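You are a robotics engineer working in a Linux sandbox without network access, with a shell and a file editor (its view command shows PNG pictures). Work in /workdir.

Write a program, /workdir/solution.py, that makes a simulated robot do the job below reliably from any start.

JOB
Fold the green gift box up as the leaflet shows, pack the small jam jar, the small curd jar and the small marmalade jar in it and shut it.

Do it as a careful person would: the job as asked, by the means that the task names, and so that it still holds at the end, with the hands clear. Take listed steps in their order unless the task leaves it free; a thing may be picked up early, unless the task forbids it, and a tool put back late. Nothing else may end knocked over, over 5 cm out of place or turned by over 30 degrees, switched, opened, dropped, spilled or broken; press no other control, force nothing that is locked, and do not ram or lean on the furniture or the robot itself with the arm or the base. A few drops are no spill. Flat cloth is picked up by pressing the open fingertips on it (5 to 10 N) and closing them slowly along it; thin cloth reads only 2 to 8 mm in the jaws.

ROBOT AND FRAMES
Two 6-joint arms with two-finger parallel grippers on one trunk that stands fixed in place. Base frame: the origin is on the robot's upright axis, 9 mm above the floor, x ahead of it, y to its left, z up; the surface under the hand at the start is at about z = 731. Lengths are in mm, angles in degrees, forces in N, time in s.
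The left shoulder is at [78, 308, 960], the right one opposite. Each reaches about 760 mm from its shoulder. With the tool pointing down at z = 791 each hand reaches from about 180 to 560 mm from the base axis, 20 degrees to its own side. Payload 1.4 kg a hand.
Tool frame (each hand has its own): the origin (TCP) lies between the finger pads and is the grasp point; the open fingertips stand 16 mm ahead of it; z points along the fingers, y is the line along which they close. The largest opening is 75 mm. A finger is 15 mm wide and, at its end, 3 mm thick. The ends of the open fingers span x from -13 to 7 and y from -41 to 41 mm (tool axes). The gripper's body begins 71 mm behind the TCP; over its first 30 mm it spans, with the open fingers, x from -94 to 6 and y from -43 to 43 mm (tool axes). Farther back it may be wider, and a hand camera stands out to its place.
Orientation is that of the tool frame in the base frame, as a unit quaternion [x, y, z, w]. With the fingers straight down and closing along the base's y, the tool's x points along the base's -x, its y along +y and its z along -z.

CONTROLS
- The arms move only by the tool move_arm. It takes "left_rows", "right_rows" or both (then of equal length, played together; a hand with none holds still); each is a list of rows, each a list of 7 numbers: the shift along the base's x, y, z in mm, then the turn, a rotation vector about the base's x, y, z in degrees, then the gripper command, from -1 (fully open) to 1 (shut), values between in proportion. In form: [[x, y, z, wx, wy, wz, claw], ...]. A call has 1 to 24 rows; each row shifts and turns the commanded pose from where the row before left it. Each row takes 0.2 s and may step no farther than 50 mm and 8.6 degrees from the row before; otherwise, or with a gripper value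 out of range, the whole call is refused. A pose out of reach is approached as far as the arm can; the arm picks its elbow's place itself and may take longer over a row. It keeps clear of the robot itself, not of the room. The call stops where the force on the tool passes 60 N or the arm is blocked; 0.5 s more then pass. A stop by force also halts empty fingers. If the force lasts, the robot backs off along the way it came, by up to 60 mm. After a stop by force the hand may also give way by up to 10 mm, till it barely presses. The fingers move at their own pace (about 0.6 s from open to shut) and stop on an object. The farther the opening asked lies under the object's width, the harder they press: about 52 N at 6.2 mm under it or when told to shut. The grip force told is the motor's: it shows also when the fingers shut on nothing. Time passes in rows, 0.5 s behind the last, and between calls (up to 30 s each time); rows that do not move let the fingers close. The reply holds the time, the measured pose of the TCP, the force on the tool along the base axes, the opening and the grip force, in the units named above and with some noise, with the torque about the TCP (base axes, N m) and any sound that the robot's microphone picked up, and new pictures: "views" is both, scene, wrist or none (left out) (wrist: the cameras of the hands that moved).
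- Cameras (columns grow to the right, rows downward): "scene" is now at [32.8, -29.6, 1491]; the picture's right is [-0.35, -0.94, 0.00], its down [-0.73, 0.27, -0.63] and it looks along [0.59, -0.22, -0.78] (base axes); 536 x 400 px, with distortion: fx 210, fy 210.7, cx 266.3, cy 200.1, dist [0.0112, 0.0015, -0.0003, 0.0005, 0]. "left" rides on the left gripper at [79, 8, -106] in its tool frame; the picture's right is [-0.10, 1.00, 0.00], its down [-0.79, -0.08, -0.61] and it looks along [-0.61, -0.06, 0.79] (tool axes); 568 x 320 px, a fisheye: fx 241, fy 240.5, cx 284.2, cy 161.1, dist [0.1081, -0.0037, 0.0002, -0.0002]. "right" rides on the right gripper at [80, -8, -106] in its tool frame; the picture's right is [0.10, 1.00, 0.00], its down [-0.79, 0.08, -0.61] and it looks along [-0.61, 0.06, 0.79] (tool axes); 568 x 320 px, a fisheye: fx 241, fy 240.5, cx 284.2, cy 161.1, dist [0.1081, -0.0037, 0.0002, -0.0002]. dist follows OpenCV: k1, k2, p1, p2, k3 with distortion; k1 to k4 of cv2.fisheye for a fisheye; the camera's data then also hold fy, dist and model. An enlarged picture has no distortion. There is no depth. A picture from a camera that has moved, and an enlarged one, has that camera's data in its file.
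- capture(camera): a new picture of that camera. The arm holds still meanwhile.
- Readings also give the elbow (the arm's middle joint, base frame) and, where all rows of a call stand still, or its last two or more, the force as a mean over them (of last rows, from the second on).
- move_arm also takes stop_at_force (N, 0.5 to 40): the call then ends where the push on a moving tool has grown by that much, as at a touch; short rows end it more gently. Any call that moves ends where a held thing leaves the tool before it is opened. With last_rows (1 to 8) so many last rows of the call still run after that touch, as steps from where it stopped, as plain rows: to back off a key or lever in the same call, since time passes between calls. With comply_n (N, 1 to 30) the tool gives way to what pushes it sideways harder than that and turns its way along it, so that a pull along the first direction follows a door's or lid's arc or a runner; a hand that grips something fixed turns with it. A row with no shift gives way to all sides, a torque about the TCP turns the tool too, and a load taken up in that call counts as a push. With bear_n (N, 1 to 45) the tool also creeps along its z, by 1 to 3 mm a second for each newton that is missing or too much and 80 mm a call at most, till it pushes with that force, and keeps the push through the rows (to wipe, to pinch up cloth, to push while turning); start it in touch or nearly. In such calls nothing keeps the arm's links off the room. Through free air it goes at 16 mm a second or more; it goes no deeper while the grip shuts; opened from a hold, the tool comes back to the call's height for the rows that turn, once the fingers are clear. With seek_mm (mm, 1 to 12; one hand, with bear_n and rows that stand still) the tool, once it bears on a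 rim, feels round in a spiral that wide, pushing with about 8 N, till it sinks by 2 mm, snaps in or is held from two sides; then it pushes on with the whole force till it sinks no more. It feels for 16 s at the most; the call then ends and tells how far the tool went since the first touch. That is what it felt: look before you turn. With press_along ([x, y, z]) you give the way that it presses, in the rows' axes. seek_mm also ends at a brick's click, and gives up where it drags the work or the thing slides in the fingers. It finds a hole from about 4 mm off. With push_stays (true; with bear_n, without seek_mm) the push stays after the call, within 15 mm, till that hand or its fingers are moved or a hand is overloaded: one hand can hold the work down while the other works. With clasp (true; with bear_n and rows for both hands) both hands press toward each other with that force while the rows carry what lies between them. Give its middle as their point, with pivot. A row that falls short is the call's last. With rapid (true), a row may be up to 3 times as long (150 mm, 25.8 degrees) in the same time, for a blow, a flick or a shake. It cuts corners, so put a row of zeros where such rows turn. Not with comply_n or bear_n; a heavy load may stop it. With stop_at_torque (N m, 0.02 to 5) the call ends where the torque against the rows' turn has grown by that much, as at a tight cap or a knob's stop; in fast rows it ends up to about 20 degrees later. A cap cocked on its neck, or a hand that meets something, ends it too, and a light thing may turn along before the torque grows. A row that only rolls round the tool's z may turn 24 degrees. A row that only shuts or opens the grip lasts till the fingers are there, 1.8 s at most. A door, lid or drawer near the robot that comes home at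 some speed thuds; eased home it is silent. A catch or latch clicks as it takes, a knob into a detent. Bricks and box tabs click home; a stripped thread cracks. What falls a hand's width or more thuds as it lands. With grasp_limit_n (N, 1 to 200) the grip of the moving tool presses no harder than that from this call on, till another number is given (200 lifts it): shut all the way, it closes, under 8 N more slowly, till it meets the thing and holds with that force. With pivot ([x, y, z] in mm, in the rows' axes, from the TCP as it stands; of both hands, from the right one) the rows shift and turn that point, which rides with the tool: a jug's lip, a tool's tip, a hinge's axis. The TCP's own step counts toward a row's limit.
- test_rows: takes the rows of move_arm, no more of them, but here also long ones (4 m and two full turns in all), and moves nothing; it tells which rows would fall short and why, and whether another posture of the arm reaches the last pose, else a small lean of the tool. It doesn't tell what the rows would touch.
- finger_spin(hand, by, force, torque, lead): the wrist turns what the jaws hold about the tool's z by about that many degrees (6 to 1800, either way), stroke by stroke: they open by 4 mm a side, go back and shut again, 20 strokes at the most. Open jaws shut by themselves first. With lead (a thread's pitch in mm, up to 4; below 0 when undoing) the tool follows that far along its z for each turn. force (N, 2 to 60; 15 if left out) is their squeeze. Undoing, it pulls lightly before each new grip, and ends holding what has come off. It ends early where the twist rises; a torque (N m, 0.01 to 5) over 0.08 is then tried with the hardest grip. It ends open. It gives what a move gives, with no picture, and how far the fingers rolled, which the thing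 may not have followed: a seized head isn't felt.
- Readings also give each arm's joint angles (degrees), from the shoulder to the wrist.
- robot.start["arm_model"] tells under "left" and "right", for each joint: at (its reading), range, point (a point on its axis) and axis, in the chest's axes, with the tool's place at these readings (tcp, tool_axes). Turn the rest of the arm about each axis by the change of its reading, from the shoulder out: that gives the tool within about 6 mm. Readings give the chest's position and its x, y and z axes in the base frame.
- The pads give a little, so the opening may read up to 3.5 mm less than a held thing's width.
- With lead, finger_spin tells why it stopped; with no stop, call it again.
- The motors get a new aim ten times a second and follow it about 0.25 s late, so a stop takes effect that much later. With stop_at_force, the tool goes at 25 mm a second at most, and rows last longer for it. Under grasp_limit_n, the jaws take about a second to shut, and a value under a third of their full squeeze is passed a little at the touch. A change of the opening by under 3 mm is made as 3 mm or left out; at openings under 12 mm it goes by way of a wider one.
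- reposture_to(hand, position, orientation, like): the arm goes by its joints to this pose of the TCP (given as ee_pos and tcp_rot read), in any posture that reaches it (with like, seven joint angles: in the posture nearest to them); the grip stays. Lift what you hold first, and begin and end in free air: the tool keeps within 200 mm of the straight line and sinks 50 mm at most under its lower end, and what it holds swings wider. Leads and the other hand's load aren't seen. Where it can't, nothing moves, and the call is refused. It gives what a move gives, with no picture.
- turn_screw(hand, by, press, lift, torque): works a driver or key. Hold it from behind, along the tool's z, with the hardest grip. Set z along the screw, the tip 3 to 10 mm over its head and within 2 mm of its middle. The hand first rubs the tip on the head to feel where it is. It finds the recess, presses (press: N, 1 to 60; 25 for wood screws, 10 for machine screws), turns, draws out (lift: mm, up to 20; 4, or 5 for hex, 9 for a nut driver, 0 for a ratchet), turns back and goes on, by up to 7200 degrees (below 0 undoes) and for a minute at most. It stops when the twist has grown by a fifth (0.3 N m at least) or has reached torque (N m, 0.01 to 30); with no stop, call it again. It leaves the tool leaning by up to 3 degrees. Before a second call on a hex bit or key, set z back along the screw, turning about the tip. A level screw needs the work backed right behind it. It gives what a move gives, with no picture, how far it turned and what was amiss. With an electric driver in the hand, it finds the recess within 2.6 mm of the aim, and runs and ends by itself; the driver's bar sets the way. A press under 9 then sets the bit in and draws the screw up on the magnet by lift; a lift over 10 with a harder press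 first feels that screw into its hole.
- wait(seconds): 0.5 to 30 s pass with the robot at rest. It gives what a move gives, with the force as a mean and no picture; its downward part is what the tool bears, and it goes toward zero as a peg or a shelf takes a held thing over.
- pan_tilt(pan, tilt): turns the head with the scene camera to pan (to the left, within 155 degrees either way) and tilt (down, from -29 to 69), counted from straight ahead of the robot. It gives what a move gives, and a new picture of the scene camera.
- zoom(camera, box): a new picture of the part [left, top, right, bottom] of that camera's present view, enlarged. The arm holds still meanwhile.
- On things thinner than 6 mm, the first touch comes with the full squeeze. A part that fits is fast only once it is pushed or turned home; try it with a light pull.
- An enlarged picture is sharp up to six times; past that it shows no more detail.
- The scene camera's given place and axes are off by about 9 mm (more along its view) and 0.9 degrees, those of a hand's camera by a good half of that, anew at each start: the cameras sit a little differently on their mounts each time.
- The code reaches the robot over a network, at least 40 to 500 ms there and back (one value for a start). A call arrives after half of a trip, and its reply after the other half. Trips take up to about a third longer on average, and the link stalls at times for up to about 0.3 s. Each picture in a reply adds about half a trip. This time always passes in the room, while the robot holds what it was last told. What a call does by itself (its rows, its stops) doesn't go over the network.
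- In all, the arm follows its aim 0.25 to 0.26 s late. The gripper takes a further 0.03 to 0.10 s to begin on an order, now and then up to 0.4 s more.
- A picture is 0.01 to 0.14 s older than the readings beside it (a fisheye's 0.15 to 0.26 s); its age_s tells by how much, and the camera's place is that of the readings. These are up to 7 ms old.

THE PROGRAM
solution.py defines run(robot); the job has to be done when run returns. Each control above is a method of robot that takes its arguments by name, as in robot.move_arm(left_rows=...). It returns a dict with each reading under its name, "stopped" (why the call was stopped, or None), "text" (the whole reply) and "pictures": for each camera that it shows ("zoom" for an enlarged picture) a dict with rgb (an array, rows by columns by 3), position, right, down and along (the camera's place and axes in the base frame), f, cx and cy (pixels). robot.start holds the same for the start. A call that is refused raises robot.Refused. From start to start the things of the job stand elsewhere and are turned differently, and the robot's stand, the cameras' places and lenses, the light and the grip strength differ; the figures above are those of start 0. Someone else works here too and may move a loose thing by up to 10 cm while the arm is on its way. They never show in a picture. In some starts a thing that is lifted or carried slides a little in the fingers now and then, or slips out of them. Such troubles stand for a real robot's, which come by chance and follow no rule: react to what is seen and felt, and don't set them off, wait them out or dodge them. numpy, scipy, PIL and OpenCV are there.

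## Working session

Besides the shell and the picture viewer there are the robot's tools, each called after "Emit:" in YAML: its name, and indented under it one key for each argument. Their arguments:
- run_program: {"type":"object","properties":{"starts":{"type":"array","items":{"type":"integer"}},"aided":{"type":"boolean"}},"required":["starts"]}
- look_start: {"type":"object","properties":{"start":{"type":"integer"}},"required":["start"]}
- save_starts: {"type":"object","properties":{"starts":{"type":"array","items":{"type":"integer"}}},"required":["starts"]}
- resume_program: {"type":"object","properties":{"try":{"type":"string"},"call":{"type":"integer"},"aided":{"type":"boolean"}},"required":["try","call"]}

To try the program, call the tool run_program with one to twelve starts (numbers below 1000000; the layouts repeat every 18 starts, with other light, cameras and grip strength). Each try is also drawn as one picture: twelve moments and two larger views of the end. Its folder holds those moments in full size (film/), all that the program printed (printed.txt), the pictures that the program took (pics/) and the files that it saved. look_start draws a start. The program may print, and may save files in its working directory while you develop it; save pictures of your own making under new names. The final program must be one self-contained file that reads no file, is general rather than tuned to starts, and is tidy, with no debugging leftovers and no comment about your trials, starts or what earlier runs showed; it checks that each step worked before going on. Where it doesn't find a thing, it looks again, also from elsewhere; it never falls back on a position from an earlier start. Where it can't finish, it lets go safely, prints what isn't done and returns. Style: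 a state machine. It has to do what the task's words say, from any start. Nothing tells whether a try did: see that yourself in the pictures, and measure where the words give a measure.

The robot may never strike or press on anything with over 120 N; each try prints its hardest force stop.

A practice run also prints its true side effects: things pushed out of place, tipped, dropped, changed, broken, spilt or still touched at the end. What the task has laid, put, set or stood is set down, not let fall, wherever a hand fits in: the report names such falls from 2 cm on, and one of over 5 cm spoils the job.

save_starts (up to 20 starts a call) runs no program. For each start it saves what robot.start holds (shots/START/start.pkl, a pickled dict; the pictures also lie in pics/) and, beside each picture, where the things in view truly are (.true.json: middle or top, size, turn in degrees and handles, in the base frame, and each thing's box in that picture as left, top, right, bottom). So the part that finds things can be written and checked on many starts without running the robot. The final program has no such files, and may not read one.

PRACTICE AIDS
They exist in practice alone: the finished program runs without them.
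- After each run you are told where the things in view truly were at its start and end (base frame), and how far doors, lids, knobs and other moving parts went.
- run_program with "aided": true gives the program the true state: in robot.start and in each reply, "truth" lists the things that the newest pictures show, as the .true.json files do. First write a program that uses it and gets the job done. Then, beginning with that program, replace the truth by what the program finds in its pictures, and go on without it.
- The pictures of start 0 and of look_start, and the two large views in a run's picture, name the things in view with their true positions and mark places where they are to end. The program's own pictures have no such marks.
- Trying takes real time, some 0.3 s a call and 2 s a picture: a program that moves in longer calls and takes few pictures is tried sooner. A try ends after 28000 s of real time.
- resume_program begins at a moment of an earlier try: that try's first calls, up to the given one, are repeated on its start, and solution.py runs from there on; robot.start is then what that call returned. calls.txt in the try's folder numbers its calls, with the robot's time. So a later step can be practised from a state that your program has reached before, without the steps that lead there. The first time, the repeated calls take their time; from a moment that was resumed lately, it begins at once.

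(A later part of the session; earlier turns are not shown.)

```bash
cd /workdir && cat src/h_walls.py src/k_main.py; cat dev/x1.py; cat dev/h.py; cat dev/mk.sh
```

```text
# ---------------------------------------------------------------- leaflet step 2: front and back walls

FRONT_CREASE = vec(0, -HALF_Y, BOARD / 2)


def lift_edge(rig, hand, name, edge, lean):
    """Bends a flat panel up: one finger presses behind its crease while the other squeezes its free edge."""
    span, out, edge = 74, np.sign(edge[1]) * Y, vec(*edge, 0)
    axis = np.cross(out, Z)
    level = up(about(edge, lean * Y) @ hand_pose(edge + (3 - span / 2) * out, 180), 6 * sin(lean))
    landed = about(edge + 3 * out, -2.4 * axis) @ level

    def goal(pose, inner, outer, opening):
        arm = pose[:3, 1] * np.sign(pose[:3, 1] @ out) * span / 2000
        return sided(hand, Goal(pose, opening, inner + outer, np.cross(arm, outer - inner)))

    def tipped(angle):
        return about(edge - (span - 3) * out + BOARD * Z, angle * axis) @ shifted(landed, *(-1.5 * out))

    rig.travel({hand: sided(hand, Goal(backed(landed, 60), span)), OTHER[hand]: aside(rig, OTHER[hand])})
    rig.go(hand, sided(hand, up(landed, 12)))
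    rig.look(hand)
    rig.settle(hand)
    rig.go(hand, goal(landed, -Z, -Z, span), speed=30)
    rig.go(hand, goal(landed, -32 * Z - 2 * out, -4 * Z, span), speed=100)
    rig.go(hand, goal(tipped(0), -32 * Z - 5 * out, -4 * Z, 0), grasp_limit_n=20, rest=2)
    for angle in (10, 25, 40, 45):
        rig.go(hand, *[goal(tipped(a), -35 * Z - 5 * out, 4 * Z, 0) for a in (angle - 7, angle)], speed=100)
        if rig.width(hand) < 52:
            break
    rig.go(hand, goal(tipped(angle), -10 * Z, 0 * Z, FULL_OPENING), rest=1)
    rig.go(hand, *[sided(hand, pose) for pose in (tipped(angle), backed(tipped(angle), 25), backed(landed, 80))],
           grasp_limit_n=200)
    rig.folds[name] = 20
    rig.expect_box(6, 2)
    rig.look(hand, name, otherwise=[{name: 1}])
    require_fold(rig, name, 12, 60)


def lift_front_edge(job):
    lift_edge(job.rig, "right", "front", (-25, -LID_Y), 25)


def lift_flap_edge(job):
    lift_edge(job.rig, "right", "flap", (0, END_Y), 0)


def pusher(hand, tip, elevation, lean):
    """Fingers at tip whose wrist rises from the lid's side by elevation and leans toward the robot."""
    return sided(hand, pointing(tip, vec(sin(lean), cos(elevation) * cos(lean), sin(elevation) * cos(lean)), X))


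def wall_stroke(hand, side, x, steps, radius, drag=0.0):
    """Goals on the outside of the back (side 1) or front wall (-1); steps: wall angle, elevation, force."""
    goals = []
    for angle, elevation, force in steps:
        along, inward = vec(0, side * cos(angle), sin(angle)), vec(0, -side * sin(angle), cos(angle))
        tip = vec(x, side * HALF_Y, BOARD / 2) + radius * along - 4.2 * inward
        goals.append(Goal(pusher(hand, tip, 90 - side * (90 - elevation), 10), 0,
                          force * inward + min(force, 12) * drag * along))
    return goals


def raise_front(job):
    """The wall is folded far over, since it springs back by nearly half."""
    rig, hand, other = job.rig, "right", "left"
    hold = pusher(hand, (-30, 31, 4), 61, 15)
    over = wall_stroke(hand, -1, -30, [(8, 45, 0), (25, 45, 1), (45, 45, 3), (65, 45, 4), (90, 45, 4.5),
                                       (115, 45, 5), (136, 55, 7), (146, 60, 19), (157, 63, 27)], 52)
    back = wall_stroke(hand, -1, -30, [(148, 60, 8), (130, 50, 3), (105, 50, 1), (85, 45, 0), (65, 45, 0)], 52)
    rig.travel({hand: Goal(up(hold, 80), 0), other: Goal(shifted(over[0].pose, 0, -35, 70), 0)})
    press(rig, hand, hold, 22)
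    rig.go(other, shifted(over[0].pose, 0, -30, 8))
    rig.look(other, "front", doubt=4)
    rig.go(other, shifted(over[0].pose, 0, -22, 0))
    rig.settle(other)
    rig.go(other, *over, speed=80, rest=2)
    rig.go(other, *back, shifted(back[-1].pose, 0, -40, 70), speed=100)
    before, ears = dict(rig.folds), [f"{side} front ear" for side in HANDS]
    rig.folds.update(dict.fromkeys(ears, -35), front=86)
    rig.look(other, "front", *ears, doubt=6, otherwise=[before])
    lift_off(rig, hand, 60)
    require_fold(rig, "front", 70, 105)


def raise_back(job):
    """A finger gets under the flap, lifts the lid till the wall's crease gives, and then folds the wall far over."""
    rig, hand, other = job.rig, "right", "left"

    def under_flap(back, lid, depth, elevation, force):
        T = panel_frames({"back": back, "lid": lid, "flap": rig.folds["flap"]})["flap"]
        return Goal(pusher(hand, carry(T, (0, END_Y - depth, -2.7)), elevation, 10), 0, force * T[:3, 2])

    hold, entry = pusher(hand, (0, -24, 4), 107, 18), pusher(hand, (0, END_Y - 12, 5), 38, 10)
    rig.travel({hand: Goal(shifted(entry, 0, 25, 70), 0), other: Goal(up(hold, 90), 0)})
    press(rig, other, hold, 22)
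    rig.go(hand, shifted(entry, 0, 25, 10))
    rig.look(hand, "flap", doubt=4)
    rig.go(hand, shifted(entry, 0, 20, 0))
    rig.settle(hand)
    rig.go(hand, entry, *[under_flap(*step) for step in (
        (10, 7, 14, 32, 0.5), (20, 14, 22, 30, 0.7), (35, 18, 30, 30, 0.9), (55, 15, 32, 30, 1.1),
        (80, 12, 32, 35, 1.4))], speed=100)
    rig.folds.update(back=38, lid=2)
    rig.go(hand, *[under_flap(*step) for step in ((48, 25, 32, 30, 0.5), (33, 15, 30, 30, 0), (20, 8, 25, 30, 0))],
           pusher(hand, (0, 170, 25), 33, 10), speed=120)
    rig.go(hand, *wall_stroke(hand, 1, 0, [(25, 30, 0), (45, 30, 1), (65, 32, 2)], 58), speed=80)
    hold = rig.goal[other]
    for steps in ([(78, 32, 3), (90, 32, 4), (100, 33, 8), (112, 36, 11)], [(124, 41, 11), (136, 46, 12)],
                  [(146, 50, 21), (157, 53, 29)]):
        counter = [hold._replace(push=hold.push + 0.4 * force * sin(angle) * Y) for angle, _, force in steps]
        rig.move({hand: wall_stroke(hand, 1, 0, steps, 59, 0.15), other: counter}, speed=70, rest=1)
    back = wall_stroke(hand, 1, 0, [(148, 52, 9), (130, 46, 3), (105, 38, 1), (85, 33, 0), (65, 30, 0)], 58)
    rig.move({hand: back, other: [hold]}, speed=100)
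    rig.folds.update({f"{side} back ear": -35 for side in HANDS}, back=82, lid=-32)
    rig.go(hand, shifted(back[-1].pose, 0, 130, 30))
    lift_off(rig, other, 100)
    rig.look(other, "front", "back", "lid", "flap", doubt=8)
    require_fold(rig, "back", 62, 105)


def front_grip(hand, angle, x, lean):
    return about(FRONT_CREASE, (90 - angle) * X) @ sided(hand, hand_pose((x, -HALF_Y, 39.5), 180, (lean, 0)))


def holding_front(pose, down, torque):
    """Presses down through the front wall's crease, and the wall inward with a torque."""
    lever = (vec(pose[0, 3], *FRONT_CREASE[1:]) - pose[:3, 3]) / 1000
    return Goal(pose, None, -down * Z, np.cross(lever, -down * Z) - torque * X)


def pinch_front(rig, hand, x, lean):
    def pose():
        angle = rig.folds["front"]
        return shifted(front_grip(hand, 92, x, lean), 0, -55 * cos(angle) - 1.5, WALL * (sin(angle) - 1))

    rig.go(hand, Goal(up(pose(), 95), 36), up(pose(), 45))
    rig.look(hand, "front")
    rig.go(hand, up(pose(), 35), pose(), speed=100)
    rig.go(hand, Goal(pose(), 0), grasp_limit_n=200, rest=2)
    require_card(rig, hand)


def turn_box(job):
    """Takes the box by its front wall and slides it round till it faces the robot."""
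    rig, hand, other, target = job.rig, "right", "left", job.plan.facing
    over_lid = [waypoint(rig, hand, (0, 240, 230))] if rig.pose(hand)[1, 3] > 100 else []
    rig.travel({other: aside(rig, other)})
    rig.go(hand, *over_lid, waypoint(rig, hand, (30 if hand == "right" else -30, 20, 240)))
    pinch_front(rig, hand, 30, 25)
    held, start = holding_front(front_grip(hand, 88, 30, 25), 1, 0.04), rig.box
    rig.go(hand, *[held._replace(pose=inverse(start) @ between(start, target, share) @ held.pose)
                   for share in np.linspace(0, 1, 6)], speed=120)
    rig.expect_box(6, 3, target)
    rig.folds["front"] = 80
    let_go(rig, hand)
    rig.look(hand, "front", "back", "lid")
    distance, angle = offset(rig.box, target)
    require(distance < 25 and angle < 10, "the box hasn't come round")


# ---------------------------------------------------------------- leaflet step 3: ears

def fold_ear(rig, hand, wall):
    name, front = f"{hand} {wall} ear", wall == "front"
    sagged = 78 if rig.folds[f"{OTHER[hand]} {wall} ear"] < -20 else 64 if front else 56

    def outside(angle, force=0.0, gap=5, reach=34, lift=0):
        leaning_wall = min(rig.folds[wall], np.interp(angle, (40, 140), (95, sagged)))
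        T = panel_frames({wall: leaning_wall, f"right {wall} ear": angle})[f"right {wall} ear"]
        tip = carry(T, (EAR_X + reach, -76 if front else 76, -gap)) + lift * Z
        if front:
            pose = hand_pose(tip, 32, (np.interp(angle, (90, 150), (22, 12)), -12))
        else:
            pose = hand_pose(tip, np.interp(angle, (20, 70), (60, 32)), (np.interp(angle, (20, 70), (34, 20)), -22))
        return sided(hand, Goal(pose, 0, force * T[:3, 2]))

    def under_wing(angle, dx, dy, z=13):
        x, y, _ = carry(panel_frames({wall: rig.folds[wall], "right back ear": angle})["right back ear"], (137, 72, 0))
        return sided(hand, Goal(hand_pose((x + dx, y + dy, z), 88, (52, -15)), 0))

    angle = rig.folds[name]
    hooked = not front and angle < 25
    rig.go(hand, *((under_wing(angle, 45, -50, 70), under_wing(angle, 30, 10, 22)) if hooked else
                   (outside(angle + 25, 0, 0, 85, 70), outside(angle, 0, 5, 75))))
    rig.look(hand, wall, name, doubt=6)
    angle, hook = rig.folds[name], []
    if hooked:
        rig.go(hand, under_wing(angle, 15, 22, 16), under_wing(angle, -18, 22))
        hook, angle = [under_wing(angle, -18, 10), under_wing(max(angle, 0), -18, 8, 15)], max(angle, 0) + 25
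    else:
        rig.go(hand, outside(angle, 0, 18, 65), outside(angle, 0, 18))
    rig.settle(hand, tolerance=2.5)
    rig.go(hand, *hook, *[outside(a, np.interp(a, (-35, 5, 158), (0, 1, 3))) for a in np.linspace(angle, 158, 8)],
           speed=80, rest=1)
    rig.go(hand, outside(130, 1.3), outside(100), outside(70, 0, 8), outside(55, 0, 15, 45, 70), speed=110)
    before = dict(rig.folds)
    rig.folds.update({name: 85, wall: sagged + 2})
    rig.look(hand, wall, name, doubt=7, otherwise=[before])
    require_fold(rig, name, 62, 125)


def fold_ears(job):
    rig = job.rig
    for hand in ("right", "left"):
        other, walls = OTHER[hand], [wall for wall in ("front", "back") if rig.folds[f"{hand} {wall} ear"] < 62]
        if walls:
            rig.travel({hand: sided(hand, hand_pose((170, -60, 110), 60, (20, -10)))})
            rig.travel({other: waypoint(rig, other, (-110 if hand == "right" else 110, -20, 150))})
            press(rig, other, sided(hand, hand_pose((-42, -5, 4), 90, (-18, -20))), 22)
            for wall in walls:
                fold_ear(rig, hand, wall)
            lift_off(rig, other, 110)


# ---------------------------------------------------------------- leaflet steps 4 and 5: side walls

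def side_panels(hand):
    return [f"{hand} {name}" for name in ("outer", "top", "inner")]


def raise_side(rig, hand, torque):
    """Creases a side wall up while the other hand holds the front wall, pressing it inward with torque."""
    other = OTHER[hand]

    def low(x):
        return sided(hand, hand_pose((x, -25, 9), 90, (48, -15)))

    def under(angles, reach, force, dip, lean):
        T = panel_frames(dict(zip(side_panels("right"), angles)))["right inner"]
        pose = hand_pose(carry(T, (INNER_X + reach, -6, -3.5)), 90, lean)
        return sided(hand, Goal(pose, 0, -force * vec(cos(dip), 0, sin(dip))))

    rig.travel({hand: Goal(up(low(END_X + 25), 90), 0)})
    rig.go(hand, up(low(END_X + 25), 15))
    pinch_front(rig, other, 45, 32)
    grip = front_grip(other, 90, 45, 32)
    rig.go(other, holding_front(grip, 2, torque), up(front_grip(other, 82, 45, 32), 30))
    rig.folds["front"] = 90
    rig.go(hand, low(END_X + 25), low(END_X - 16), speed=100)
    rig.go(other, holding_front(grip, 2, torque), holding_front(grip, 14, torque), speed=80)
    require_card(rig, other)
    rig.go(hand, *[under(*step) for step in (
        ((15, 5, 5), 45, 0.4, -65, (48, -15)), ((40, 8, 8), 42, 0.7, -35, (50, -15)),
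        ((62, 8, 6), 40, 1, -10, (52, -20)), ((84, 10, 8), 40, 1.3, 10, (52, -25)))], speed=100)
    rig.go(hand, *[under((angle, 4, 3), 40, 0, 0, (52, -20)) for angle in (62, 45, 28)])
    before = dict(rig.folds)
    rig.folds.update(zip(side_panels(hand), (46, 3, 2)))
    rig.expect_box(5, 2)
    rig.look(hand, *side_panels(hand), otherwise=[before])
    require_fold(rig, f"{hand} outer", 25, 80)


def hold_back_ear(rig, hand):
    """Pulls the back wall upright by its ear and holds the box down by it."""
    name = f"{hand} back ear"

    def grip(wall, ear=90):
        T = panel_frames({"back": wall, "right back ear": ear})["right back ear"]
        return sided(hand, hand_pose(carry(T, (EAR_X + 29, HALF_Y + 28, BOARD / 2)), 90, (0, 60 - wall)))

    def held(wall, down):
        pose = grip(wall)
        return Goal(pose, None, -down * Z, X * (np.cross(HALF_Y * Y - pose[:3, 3], -down * Z)[0] / 1000 + 0.03))

    rig.go(hand, Goal(shifted(grip(rig.folds["back"], rig.folds[name]), 0, -20, 65), 32))
    rig.look(hand, "back", "front", name)
    pose = grip(rig.folds["back"], rig.folds[name])
    rig.go(hand, shifted(pose, 0, -15, 40), pose, speed=100)
    rig.settle(hand, tolerance=2)
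    rig.go(hand, Goal(pose, 0), rest=2)
    require_card(rig, hand)
    rig.go(hand, *map(held, np.linspace(rig.folds["back"], 85, 4), (1, 4, 10, 20)), speed=80)
    rig.folds["back"] = 86
    rig.expect_box(5, 2)


def roll_side(rig, hand):
    """Rolls a raised side wall in between the open fingers, and slides its tab into the slot."""
    other = OTHER[hand]
    hold = rig.goal[other]

    def astride(x, z, lean, span, push=(0, 0), opening=None):
        """The outer fingertip is at (x, z)."""
        middle = vec(x - span / 2 * cos(lean), 4, z + span / 2 * sin(lean))
        pose = about(middle, lean * Y) @ hand_pose(middle, 90, (0, -22))
        return sided(hand, Goal(pose, opening or span, vec(push[0], 0, push[1])))

    def work(steps, **options):
        goals = [astride(*step) for step in steps]
        rig.move({hand: goals, other: [hold._replace(push=hold.push - 0.6 * goal.push[0] * X) for goal in goals]},
                 **options)

    rig.go(hand, astride(200, 22, 62, 45))
    rig.look(hand, *side_panels(hand), "back", "front", doubt=4)
    work([(175, 25, 62, 45), (145, 40, 64, 56, (-1, 0)), (118, 46, 65, 60, (-1.7, -0.5)), (96, 43, 62, 57, (-3, -3)),
          (95, 40, 48, 47, (-2, -5.5)), (95, 46, 30, 35, (-1.2, -8)), (95, 42, 14, 31, (-1, -8)),
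          (95, 28, 4, 30, (-1, -7)), (95, 12, -3, 32, (-1, -5))], speed=60, rest=2)
    work([(95, 13, -3, 22, (-1, -1)), (95, 14, -2, 10, (0, 0), 8)], rest=2)
    work([(95, 12, -3, 10, (6, -10), 8)], speed=60, rest=2)
    work([(103, 6, -5, 18, (6, -7))], speed=20, rest=2)
    work([(103, 8, -2, 20), (105, 10, 0, 30), (105, 90, 0, 30)], speed=100)
    rig.folds.update(zip(side_panels(hand), (90, 80, 100)))
    rig.expect_box(5, 2)
    rig.look(hand, *side_panels(hand), doubt=6, otherwise=[dict(zip(side_panels(hand), (50, 45, 60)))])
    require_fold(rig, f"{hand} outer", 78, 102)
    let_go(rig, other)
    rig.go(other, beside(other))
    rim = sided(hand, hand_pose((85, 0, 66), 15, (0, -10)))
    rig.go(hand, Goal(up(rim, 25), 0), up(rim, 8))
    rig.look(hand)
    rig.settle(hand)
    rig.go(hand, Goal(rim, push=-2 * Z), Goal(rim, push=-15 * Z), speed=30, rest=1)
    lift_off(rig, hand, 60)
    rig.folds.update(zip(side_panels(hand), (90, 92, 88)))
    rig.folds.update({f"{hand} front ear": 90, f"{hand} back ear": 90}, front=89, back=89)


def fold_left_side(job):
    rig = job.rig
    raise_side(rig, "left", 0.06)
    let_go(rig, "right")
    hold_back_ear(rig, "right")
    roll_side(rig, "left")


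def fold_right_side(job):
    raise_side(job.rig, "right", 0.02)
    roll_side(job.rig, "right")


# ---------------------------------------------------------------- the state machine

def survey(job):
    """Finds the blank and the table, and chooses where to fold."""
    rig = job.rig
    pan = (0, 25, -25)[job.failures[State.SURVEY] % 3]
    rig.overview = rig.picture("scene", "pan_tilt", pan=pan, tilt=58)
    rig.expect_box(0, 0, frame(450 * X))
    find_box_again(rig)
    for hand in HANDS:
        with contextlib.suppress(Trouble):
            rig.look(hand)
    picture = rig.picture("scene")
    job.table = Table(picture, rig.head_camera(picture), rig.box)
    job.plan = make_plan(job.table, rig.box)


def step_back(job):
    find_box_again(job.rig, "lid")
    require_fold(job.rig, "lid", 80, 100)


class State(Enum):
    SURVEY = "find the blank"
    CLEAR = "stand the jars aside"
    PLACE = "slide the blank within reach"
    FRONT_EDGE = "lift the front wall's edge"
    FLAP_EDGE = "lift the flap's edge"
    FRONT = "raise the front wall"
    BACK = "raise the back wall"
    TURN = "turn the box to the front"
    EARS = "fold the ears in"
    LEFT_SIDE = "roll the left side wall in"
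    RIGHT_SIDE = "roll the right side wall in"
    PACK = "pack the jars"
    WINGS = "fold the lid's wings"
    FLAP = "fold the tuck flap"
    LID = "shut the lid"
    CHECK = "see that the lid stays shut"


ORDER = list(State)
ACTIONS = dict(zip(ORDER, (survey, clear_jars, place_blank, lift_front_edge, lift_flap_edge, raise_front, raise_back,
                           turn_box, fold_ears, fold_left_side, fold_right_side, pack_jars, fold_wings, fold_flap,
                           shut_lid, step_back)))
TRIES = 4


class Job:
    """Runs the states in their order. A state that fails lets go, finds the box again and starts over."""

    def __init__(self, rig):
        self.rig = rig
        self.table = self.plan = None
        self.filled = []
        self.failures = Counter()

    def release(self):
        """Takes the load off both hands, opens them and draws them clear."""
        rig = self.rig
        for hand in HANDS:
            pose, opening = rig.pose(hand), min(FULL_OPENING, rig.width(hand) + 14)
            for goal in (pose, Goal(pose, opening), backed(pose, 50), up(backed(pose, 50), 70)):
                with contextlib.suppress(Trouble):
                    rig.go(hand, goal, speed=100, grasp_limit_n=200)

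    def step(self, state):
        """Does the state's work and returns the next state, or None at the end."""
        try:
            if self.failures[state] and state is not State.SURVEY:
                find_box_again(self.rig)
            ACTIONS[state](self)
        except Trouble as trouble:
            print(f"Trying to {state.value}: {trouble}.")
            self.failures[state] += 1
            self.release()
            if self.failures[state] < TRIES:
                return state
            print("Not done:", "; ".join(left.value for left in ORDER[ORDER.index(state):]))
            return None
        return None if state is ORDER[-1] else ORDER[ORDER.index(state) + 1]


def run(robot):
    job, state = Job(Rig(robot)), State.SURVEY
    while state:
        state = job.step(state)
def lift_edge(rig, hand, side, x, radius, thrust, angles):
    def goal(angle, gap, inward, upward):
        along, across = vec(0, side * cos(angle), sin(angle)), vec(0, -side * sin(angle), cos(angle))
        tip = vec(x, side * HALF_Y, BOARD / 2) + (radius + gap) * along + vec(0, 3 * side, -1)
        return Goal(pusher("right", tip, 90 - side * 10, 0), 0, upward * across - inward * along)
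    rig.go(hand, up(goal(0, 10, 0, 0).pose, 12))
    rig.look(hand)
    rig.settle(hand, tolerance=2)
    for i in range(2):
        rig.go(hand, goal(0, 8, 0, -4), speed=30)
        rig.go(hand, goal(0, 0, 5, -4), goal(0,0,thrust,-4),None, *[goal(a, 0, thrust, 210 / radius) for a in angles], speed=120)
        rig.tr(hand)
        rig.go(hand, goal(angles[-1] / 2, 0, 0, 0), goal(angles[-1] / 2, 25, 0, 0),up(goal(0, 10, 0, 0).pose, 12), speed=100)
        rig.tr(hand)
def lift_front_edge(job):
    rig=job.rig
    hold = pusher("right", (-30, -20, 4), 58, 15)
    rig.travel({"right": Goal(up(hold, 80), 0), "left": Goal(pusher("right", (-30, -135, 80), 105, 0), 0)})
    press(rig, "right", hold, 22)
    rig.go("right", Goal(hold, push=-22*Z-5*Y))
    lift_edge(rig, "left", -1, -30, WALL, 11, (10,25,40))
    lift_off(rig,"right",80)
def lift_flap_edge(job):
    rig=job.rig
    hold = pusher("right", (0, -24, 4), 107, 18)
    rig.travel({"left": Goal(up(hold, 80), 0), "right": Goal(pusher("right", (0, 290, 80), 80, 0), 0)})
    press(rig, "left", hold, 22)
    lift_edge(rig, "right", 1, 0, END_Y-HALF_Y, 5, (5,15,30))
    lift_off(rig,"left",80)
ACTIONS[State.FRONT_EDGE]=lift_front_edge;ACTIONS[State.FLAP_EDGE]=lift_flap_edge


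import pickle, copy, os, sys, builtins, traceback, time
np.set_printoptions(precision=1,suppress=True,linewidth=200)
LOG=open('log.txt','w')
def log(*a): builtins.print(*a,file=LOG,flush=True)
def print(*a): log('!!',*a);builtins.print(*a)
def tname(n): return n.replace('green gift box','').strip().replace('wall top','top').replace(' wall','').replace('lid wing','wing').replace('tuck ','')
SHORT=lambda n:''.join(w[0] for w in n.split()) if ' ' in n else n
TRACE={}
class Dev(Rig):
    def __init__(s,robot):
        s.n=0;s.T={};s.fresh={};Rig.__init__(s,robot);s.take(robot.start)
    def take(s,r):
        if r.get('truth'): s.fresh={tname(t['name']):t for t in r['truth']};s.T.update(s.fresh)
    def call(s,control,**a):
        s.n+=1;r=Rig.call(s,control,**a);s.take(r)
        odd=[l for l in r['text'].split('\n') if not l.startswith(('time_s','left_','right_','chest','head','left joints','right joints')) and control=='move_arm' and 'so far' not in l]
        odd+=[l for l in r['text'].split('\n') if any(w in l for w in ('click','sound','heard','thud')) and l not in odd]
        if odd or r.get('stopped'): log('  !',s.n,' | '.join(odd)[:160] or r.get('stopped'))
        return r
    def tr(s,cam='left'):
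        s.call('capture',camera=cam);log('      >',s.n,s.state())
    def force(s,h):
        q=joints_for(h,s.reading(h));return np.linalg.lstsq(tip_levers(h,q)[0]@s.box[:3,:3]/STIFFNESS[:,None],joints_for(h,s.aim[h])-q,rcond=None)[0]
    def who(s):
        f=sys._getframe(2)
        while f.f_code.co_name in('go','move','travel','settle','work'): f=f.f_back
        return f.f_code.co_name
    def move(s,paths,**a):
        try: Rig.move(s,paths,**a)
        finally: log(f'   {s.n} m {s.who()}',*[f"{h[0].upper()}{s.pose(h)[:3,3].round().astype(int)} lag{s.lag(h).round().astype(int)} F{s.force(h).round().astype(int)} w{s.width(h):.1f}" for h in paths if s.goal[h]])
        if s.who() in TRACE: s.tr(TRACE[s.who()])
    def state(s):
        b=s.T.get('')
        return '' if not b else f"box {b['centre'][0]:.0f} {b['centre'][1]:.0f} {b['yaw']:.0f}"+(f" t{b['tilt']} " if b.get('tilt') else ' ')+' '.join(f"{SHORT(k)}={t['now']:.0f}" for k,t in s.fresh.items() if abs(t.get('now',0))>1.5)
    def look(s,camera,*free,**a):
        k=len(LOOKS);who=s.who()
        try: f=Rig.look(s,camera,*free,**a)
        except Trouble: log(f'  {s.n} LOST {who} #{k}',[L['out'][2:4] for L in LOOKS[k:]],s.state());raise
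        b=s.T.get('');e=f"err{s.box[:2,3]-b['centre'][:2]} {wrap(heading(s.box)-b['yaw']):.1f}" if b else f'{s.box[:2,3].round()} {heading(s.box):.0f}'
        log(f'  {s.n} look {who} {camera[0]} #{k} {f.fitting}/{f.sought} {e}',*[f"{SHORT(k)}={s.folds[k]:.0f}"+(f"/{s.fresh[k]['now']:.0f}" if k in s.fresh else '') for k in s.folds if k in free or k in s.fresh and abs(s.fresh[k].get('now',0)-s.folds[k])>7])
        return f
LOOKS=[];_fit_box=fit_box
def fit_box(picture,camera,folds,free,prior):
    out=_fit_box(picture,camera,folds,free,prior)
    if not hasattr(picture,'small'): picture.small={**picture.__dict__,'rgb':np.clip(picture.rgb,0,255).astype(np.uint8)}
    LOOKS.append(dict(pic=picture.small,camera=camera,folds=dict(folds),free=list(free),prior=prior,out=tuple(out)));return out
def pack(job):
    d={k:v for k,v in job.rig.__dict__.items() if k not in('robot','reply')}
    d['estimate']=dict(d['estimate'].__dict__);d['overview']={**d['overview'].__dict__,'rgb':None};d['goal']={h:g and tuple(g) for h,g in d['goal'].items()}
    return copy.deepcopy((d,job.table and job.table.__dict__,job.plan and tuple(job.plan),job.filled))
def obj(C,d): o=C.__new__(C);o.__dict__.update(d);return o
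def unpack(robot,S):
    d,t,p,f=S;r=obj(Dev,d);r.estimate=obj(Estimate,d['estimate']);r.overview=obj(Picture,d['overview']);r.goal={h:g and Goal(*g) for h,g in d['goal'].items()}
    r.robot=robot;r.reply=robot.start;job=Job(r);job.table=obj(Table,t);job.plan=Plan(*p);job.filled=f;return job
def develop(robot,resume=None,until=None,most=99):
    if resume:
        name,S=pickle.load(open(f'/workdir/runs/{resume[0]}/states.pkl','rb'))[resume[1]];job,state=unpack(robot,S),State[name]
    else: job,state=Job(Dev(robot)),State.SURVEY
    states={};r=job.rig;t0=time.process_time();job.states=states
    try:
        while state and sum(job.failures.values())<most:
            states[r.n]=state.name,pack(job);log('STATE',r.n,state.name,r.state(),*[f"{k[6:9]}{[round(x) for x in t['centre']]}{t['tilt'] or ''}" for k,t in r.T.items() if 'jar' in k and state.name in('CLEAR','PLACE','PACK','WINGS')])
            if state.name=='CLEAR': log('  plan',*[f'{p[:2,3]} {heading(p):.0f}' for p in job.plan],'table',round(np.linalg.norm(job.table.frame[:3,3])),round(heading(job.table.frame)),np.round(job.table.ends),np.round(job.table.leaflet or 0))
            if state.name==until: break
            state=job.step(state)
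    except Exception: print(traceback.format_exc()[-600:])
    finally:
        pickle.dump(states,open('states.pkl','wb'));pickle.dump(LOOKS,open('looks.pkl','wb'));log('END',r.n,state,r.state(),f'cpu {time.process_time()-t0:.0f}')
    return job
#!/bin/bash
# mk.sh "args of develop"  |  mk.sh final
cd /workdir
if [ "$1" = final ]; then cat src/[a-k]_*.py > solution.py; else cat src/[a-k]_*.py dev/h.py $2 > solution.py; echo "def run(robot): develop(robot,$1)" >> solution.py; [ -n "$3" ] && cat $3 >> solution.py; fi; python3 -m py_compile solution.py
```

```bash
cd /workdir && cat src/g_plan.py src/i_jars.py
```

```text
# ---------------------------------------------------------------- where to work

class Plan(NamedTuple):
    """The long walls are raised with the lid toward the right; then the box is turned to face the robot."""
    sideways: np.ndarray
    facing: np.ndarray


FLAT_CORNERS = np.concatenate(box_outlines({}))
# Points of the box frame that need the table under them, and the room that the hands need.
SIDEWAYS_SUPPORT = at_height(both_halves([(60, -150), (75, -50), (75, 50), (50, 300)]), 0)
FACING_SUPPORT = at_height(both_halves([(93, -65), (93, 50)]), 0)
SIDEWAYS_LANE = at_height([(30, -190), (30, 435), (-80, 435), (-110, -190)], 0)
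SIDEWAYS_ROOM = at_height(both_halves([(80, -190), (235, -50), (235, 50), (110, 420)]), 0)
FACING_ROOM = at_height(both_halves([(120, -130), (335, -80), (335, 60), (290, 110), (120, 240)]), 0)


def offset(place, other):
    """Distance and turn from one place of the box to another."""
    return np.linalg.norm((other - place)[:2, 3]), abs(wrap(heading(other) - heading(place)))


def blank_path(table, first, last):
    """Places through which the flat blank can slide without touching the leaflet."""
    distance, angle = offset(first, last)
    path = [first]
    for share in np.linspace(0, 1, math.ceil(max(distance / 25, angle / 6)) + 1)[1:]:
        place = between(first, last, share)
        while table.leaflet_gap(carry(place, FLAT_CORNERS)).min() < 12:
            place = shifted(place, *(-3 * table.frame[:3, 0]))
        path.append(place)
    return path


def make_plan(table, blank):
    def best_place(wish, support, room):
        def place(change):
            return frame((*(wish[:2] + change[:2]), blank[2, 3]), turn((wish[2] + change[2]) * Z))

        def cost(change):
            lacking = (max(0, -table.margin(carry(place(change), support)).min())
                       + max(0, -table.leaflet_gap(carry(place(change), room)).min()))
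            return np.sum((change / (30, 25, 4)) ** 2) + 2 * lacking

        changes = itertools.product(range(-40, 91, 10), range(-45, 46, 15), range(-9, 10, 3))
        return place(min(map(np.array, changes), key=cost))

    return Plan(best_place(vec(395, 0, -175), SIDEWAYS_SUPPORT, SIDEWAYS_ROOM),
                best_place(vec(420, 0, -90), FACING_SUPPORT, FACING_ROOM))


def work_area(table, blank, plan):
    """The outline of all that the blank and the hands sweep."""
    points = [carry(place, FLAT_CORNERS) for place in blank_path(table, blank, plan.sideways)]
    points += [carry(between(plan.sideways, plan.facing, share), FACING_ROOM * (0.75 + 0.25 * share))
               for share in (0, 0.5, 1)] + [carry(plan.sideways, SIDEWAYS_LANE)]
    return list(map(hull, points))


def hull(points):
    return cv2.convexHull(points[:, :2].astype(np.float32))


def gap_to(area, point):
    return -max(cv2.pointPolygonTest(part, (float(point[0]), float(point[1])), True) for part in area)


# ---------------------------------------------------------------- sliding the flat blank
# Two fingertips glide on the table in opposite corners of the blank's outline and take it along.
# A corner is given as the place where a finger lands and the place where it then sits.

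FRONT_CORNER, BACK_CORNER = vec((152, -67), (142, -57)), vec((152, 67), (142, 57))
WING_CORNER, FLAP_CORNER = vec((130, 123), (106, 118)), vec((93, 219), (82, 211))
NOTCH = vec((0, -123), (0, -108))
CORNER_PAIRS = [(a * (side, 1), b * (-side, 1)) for side in (1, -1) for pair in (
    (FRONT_CORNER, BACK_CORNER), (FRONT_CORNER, WING_CORNER), (FRONT_CORNER, FLAP_CORNER),
    (WING_CORNER, WING_CORNER), (NOTCH, WING_CORNER), (NOTCH, FLAP_CORNER)) for a, b in (pair, pair[::-1])]


def gliding(hand, place, spot):
    tip = carry(place, (*spot, 0))
    toe, reach = outward(hand, tip)
    lean = max(0, reach - 465) / 4.3 - np.clip((290 - tip[0]) / 1.7, 0, 40)
    return leaning(hand, tip + 6 * abs(sin(lean)) * Z, lean, -toe)


def can_glide(table, pair, first, last):
    """Whether the fingers get from place to place. One that is pushed ahead of its wrist would wedge."""
    tips = []
    for hand, (spot, _) in zip(HANDS, pair):
        pose = gliding(hand, last, spot)
        tips.append(pose[:3, 3])
        if (joint_margin(hand, pose) < 4 or pose[2, 2] > -cos(38) or pose[0, 3] < 245
                or table.margin(tips[-1]) < 20 or table.leaflet_gap(carry(pose, HAND_CORNERS)).min() < 10):
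            return False
        levers = tip_levers(hand, joints_for(hand, pose))[0]
        sinking, step = (levers[:, 2] / STIFFNESS) @ levers, tips[-1] - carry(first, (*spot, 0))
        if sinking @ step > sinking[2] * (0.42 * np.linalg.norm(step) + 1):
            return False
    return tips[0][1] - tips[1][1] > 215


class Slide(NamedTuple):
    remaining: float
    corners: dict
    path: list


def remoteness(place, target):
    return math.hypot(*vec(*offset(place, target)) * (1, 4))


def possible_slides(table, blank, target):
    """For the straight way, and for ways that pass nearer to the robot, the slide that gets farthest."""
    for detour in (0, 25, 60, 120):
        path, slides = blank_path(table, blank, shifted(target, -detour, 0, 0)), []
        for pair in CORNER_PAIRS:
            for count, (first, last) in enumerate(zip([blank] + path, path), 1):
                if table.margin(last[:3, 3]) < 60 or not can_glide(table, pair, first, last):
                    break
                slides.append(Slide(remoteness(last, target), dict(zip(HANDS, pair)), path[:count]))
        if slides:
            yield min(slides, key=lambda slide: slide.remaining)


def best_slide(table, blank, target):
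    def prospect(slide):
        after = [following.remaining for following in possible_slides(table, slide.path[-1], target)]
        return min(after + [slide.remaining]) + 0.2 * slide.remaining

    slides = [slide for slide in possible_slides(table, blank, target)
              if slide.remaining < remoteness(blank, target) - 8]
    return min(slides, key=prospect, default=None)


def spanned_by(a, b):
    """The frame on the table midway between two points, with x along them."""
    return frame((*(a + b) / 2, 0), turn(math.degrees(math.atan2(*(b - a)[::-1])) * Z))


def slide_blank(rig, corners, path):
    def pose(hand, place, seated):
        return inverse(rig.box) @ gliding(hand, place, corners[hand][seated])

    rig.travel({hand: Goal(up(pose(hand, rig.box, 0), 70), 0) for hand in HANDS})
    for hand in HANDS:
        rig.look(hand)
    require(offset(rig.box, path[0])[0] < 30, "the blank has moved")
    path[0] = rig.box
    rig.move({hand: [up(pose(hand, rig.box, 0), 12)] for hand in HANDS})
    rig.settle(*HANDS, tolerance=3)
    rig.move({hand: [Goal(pose(hand, rig.box, 0), push=-3 * Z)] for hand in HANDS}, speed=40)

    floor = {hand: -rig.lag(hand)[2] for hand in HANDS}

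    def strokes(hand, places):
        poses = [rig.pose(hand)] + [pose(hand, place, 1) for place in places]
        for place, a, b in zip(places, poses, poses[1:]):
            way, inward = (b - a)[:3, 3] * (1, 1, 0), unit((b - pose(hand, place, 0))[:3, 3])
            way /= max(5, np.linalg.norm(way))
            down = 2.8 - 0.8 * (rig.box[0, :3] @ way)
            yield Goal(up(b, floor[hand]), push=down * (way - Z) + (1.0 * inward if places[1:] else 1.2 * way))

    for places in (path[:1], path[1:], path[-1:]):
        rig.move({hand: list(strokes(hand, places)) for hand in HANDS}, speed=80, rest=1)
    place = (spanned_by(*(rig.pose(hand)[:2, 3] for hand in HANDS))
             @ inverse(spanned_by(*(corners[hand][1] for hand in HANDS))))
    rig.move({hand: [rig.pose(hand), up(rig.pose(hand), 15), up(rig.pose(hand), 80)] for hand in HANDS})
    rig.expect_box(10, 4, rig.box @ place)
    for hand in HANDS:
        rig.look(hand)


def place_blank(job):
    rig, target = job.rig, job.plan.sideways
    for _ in range(6):
        slide = remoteness(rig.box, target) > 22 and best_slide(job.table, rig.box, target)
        if not slide:
            break
        slide_blank(rig, slide.corners, slide.path)
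    require(remoteness(rig.box, target) < 50, "the blank doesn't slide to its place")


# ---------------------------------------------------------------- jars

JAR_COUNT, JAR_GRIP = 3, 25
SLOTS = {"left": [(0, 9), (-49, -5), (49, -5)], "right": [(0, 9), (49, -5), (-49, -5)]}
PACKING_ROOM = at_height(both_halves([(130, -90), (170, 110), (110, 220)]), 0)


def hand_for(point):
    return "left" if point[1] > 0 else "right"


def in_box(rig, jar):
    return np.all(abs(carry(inverse(rig.box), jar.middle)[:2]) < (HALF_X, HALF_Y))


def jars_on_table(rig, table, count):
    """The middles of the jars that stand outside the box, seen from the head with the hands aside."""
    rig.travel({hand: aside(rig, hand) for hand in HANDS})
    jars = []

    def add(picture, camera):
        return distinct(jars + [jar for jar in find_jars(picture, camera, rig.box[2, 3])
                                if table.margin(jar.middle) > 0 and jar.middle[0] < 850 and not in_box(rig, jar)])

    for along in np.linspace(table.ends[0], table.ends[1] - 500, 3):
        picture = rig.close_up(carry(table.frame, list(itertools.product((0, 520), (along, along + 500), rig.box[2:3, 3]))))
        jars = add(picture, rig.head_camera(picture))
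    for hand in HANDS:
        if len(jars) < count:
            jars = add(rig.picture(hand), rig.hand_camera(hand))
    require(len(jars) >= count, "a jar isn't in view")
    return [jar.middle for jar in jars[:count]]


def grasp_comfort(table, hand, pose, others):
    """How far a hand that is round a jar stays from its limits, the leaflet and the other jars."""
    fingers = carry(pose, list(itertools.product((6, -25), (-42, 42), (0,))) + [(6, 0, -25), (-50, 0, -45)])
    gaps = [np.linalg.norm(fingers - other, axis=1).min() - 30 for other in others]
    corners = carry(pose, HAND_CORNERS)
    return min(comfort(hand, pose), comfort(hand, up(pose, 60)), table.leaflet_gap(corners).min() - 5,
               corners[:, 2].min() - pose[2, 3] + JAR_HEIGHT / 2, *gaps)


def jar_grasp(table, hand, middle, others, destination):
    """The plainest grasp, in the base frame, that is comfortable here and at destination(grasp, middle)."""
    def merit(way):
        pose = leaning(hand, middle + 7 * Z, *way) @ frame((5, 0, 8))
        least = min(grasp_comfort(table, hand, end, others) for end in (pose, destination(pose, middle)))
        return 10 * min(least, 12) - abs(way[0] - 8) - abs(way[1]) / 6 - 150 * abs(pose[2, 1]), pose

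    return max(map(merit, itertools.product(range(-45, 66, 5), range(-90, 91, 15))), key=lambda pair: pair[0])[1]


def take_jar(rig, table, hand, middle, others, destination):
    """Grips the jar that was seen at middle. Returns the hand's pose now and at the destination."""
    for _ in range(4):
        pose = jar_grasp(table, hand, middle, others, destination)
        rig.travel({hand: Goal(inverse(rig.box) @ up(pose, 60), FULL_OPENING)}, grasp_limit_n=200)
        jars = [jar for jar in find_jars(rig.picture(hand), rig.hand_camera(hand), rig.box[2, 3])
                if all(np.linalg.norm(jar.middle - other) > 30 for other in others) and not in_box(rig, jar)]
        require(jars, "the jar has gone")
        before, middle = middle, min(jars, key=lambda jar: np.linalg.norm(jar.middle - middle)).middle
        require(np.linalg.norm(middle - before) < 130, "the jar has gone")
        if np.linalg.norm(middle - before) < 12:
            break
    pose = shifted(pose, *(middle - before))
    rig.go(hand, inverse(rig.box) @ up(pose, 35))
    rig.settle(hand, tolerance=2)
    rig.go(hand, inverse(rig.box) @ pose, speed=80)
    require(abs(rig.lag(hand)[2]) < 8, "the fingers have met something")
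    rig.go(hand, Goal(inverse(rig.box) @ pose, 0), grasp_limit_n=JAR_GRIP, rest=5)
    require_jar(rig, hand)
    return inverse(rig.box) @ pose, inverse(rig.box) @ destination(pose, middle)


def require_jar(rig, hand):
    require(34 < rig.width(hand) < 48, f"the {hand} hand holds no jar")


def set_down(rig, hand, pose, clear):
    rig.go(hand, Goal(pose, push=-2 * Z), speed=50)
    require_jar(rig, hand)
    rig.go(hand, Goal(pose, 53), None, None, up(pose, clear), grasp_limit_n=200)


def parking_spot(table, room, middle, others):
    spots = at_height(GRID[::4, ::4].reshape(-1, 2), middle[2])
    spots = spots[(table.margin(spots) > 55) & (table.leaflet_gap(spots) > 70) & (spots[:, 0] > 300)]
    spots = [spot for spot in spots if hand_for(spot) == hand_for(middle) and room(spot) > 10
             and all(np.linalg.norm(spot - other) > 100 for other in others)]
    require(spots, "there is no room for a jar")
    return min(spots, key=lambda spot: np.linalg.norm(spot - middle) - 10 * min(room(spot), 35))


def move_jar(rig, table, middle, spot, others):
    hand = hand_for(middle)

    def destination(grasp, middle):
        swing = outward(hand, spot)[0] - outward(hand, middle)[0]
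        return about(spot, swing * Z) @ shifted(grasp, *(spot - middle))

    here, there = take_jar(rig, table, hand, middle, others, destination)
    crossing = any(np.linalg.norm(np.linspace(middle, spot, 20) - other, axis=1).min() < 80 for other in others)
    rig.go(hand, *[up(end, 60 if crossing else 22) for end in (here, there)])
    set_down(rig, hand, there, 60)


def park_jars(job, area, reach):
    """Stands the jars outside an area and within a reach of the shoulders. Returns their middles."""
    def room(middle):
        return min(reach - outward(hand_for(middle), middle)[1], gap_to(area, middle) - 30)

    for _ in range(3 * JAR_COUNT):
        jars = jars_on_table(job.rig, job.table, JAR_COUNT - len(job.filled))
        middle, *others = sorted(jars, key=lambda middle: (room(middle) > 0, -abs(middle[1])))
        if room(middle) > 0:
            return jars
        move_jar(job.rig, job.table, middle, parking_spot(job.table, room, middle, others), others)
    raise Trouble("a jar is still in the way")


def clear_jars(job):
    park_jars(job, work_area(job.table, job.rig.box, job.plan), 630)


def pack_jar(job, middle, others):
    rig, hand = job.rig, hand_for(middle)
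    side, slot = 1 if hand == "right" else -1, next(slot for slot in SLOTS[hand] if slot not in job.filled)

    def destination(grasp, middle):
        closing = math.degrees(math.atan2(grasp[1, 1], grasp[0, 1]))
        return rig.box @ frame((*slot, BOARD + JAR_HEIGHT / 2), turn((-90 * side - closing) * Z)) @ shifted(grasp, *-middle)

    here, inside = take_jar(rig, job.table, hand, middle, others, destination)
    halfway = frame((220 * side, -10, 115), between(here, inside, 0.6)[:3, :3])
    rig.go(hand, up(here, 60), halfway, up(inside, 85))
    require_jar(rig, hand)
    rig.look(hand)
    rig.go(hand, up(inside, 72))
    rig.settle(hand)
    set_down(rig, hand, inside, 90)
    job.filled.append(slot)
    rig.go(hand, beside(hand))


def pack_jars(job):
    while len(job.filled) < JAR_COUNT:
        jars = park_jars(job, [hull(carry(job.rig.box, PACKING_ROOM))], 520)
        hands = [hand_for(middle) for middle in jars]
        middle, *others = sorted(jars, key=lambda middle: (-hands.count(hand_for(middle)), abs(middle[1])))
        pack_jar(job, middle, others)
```

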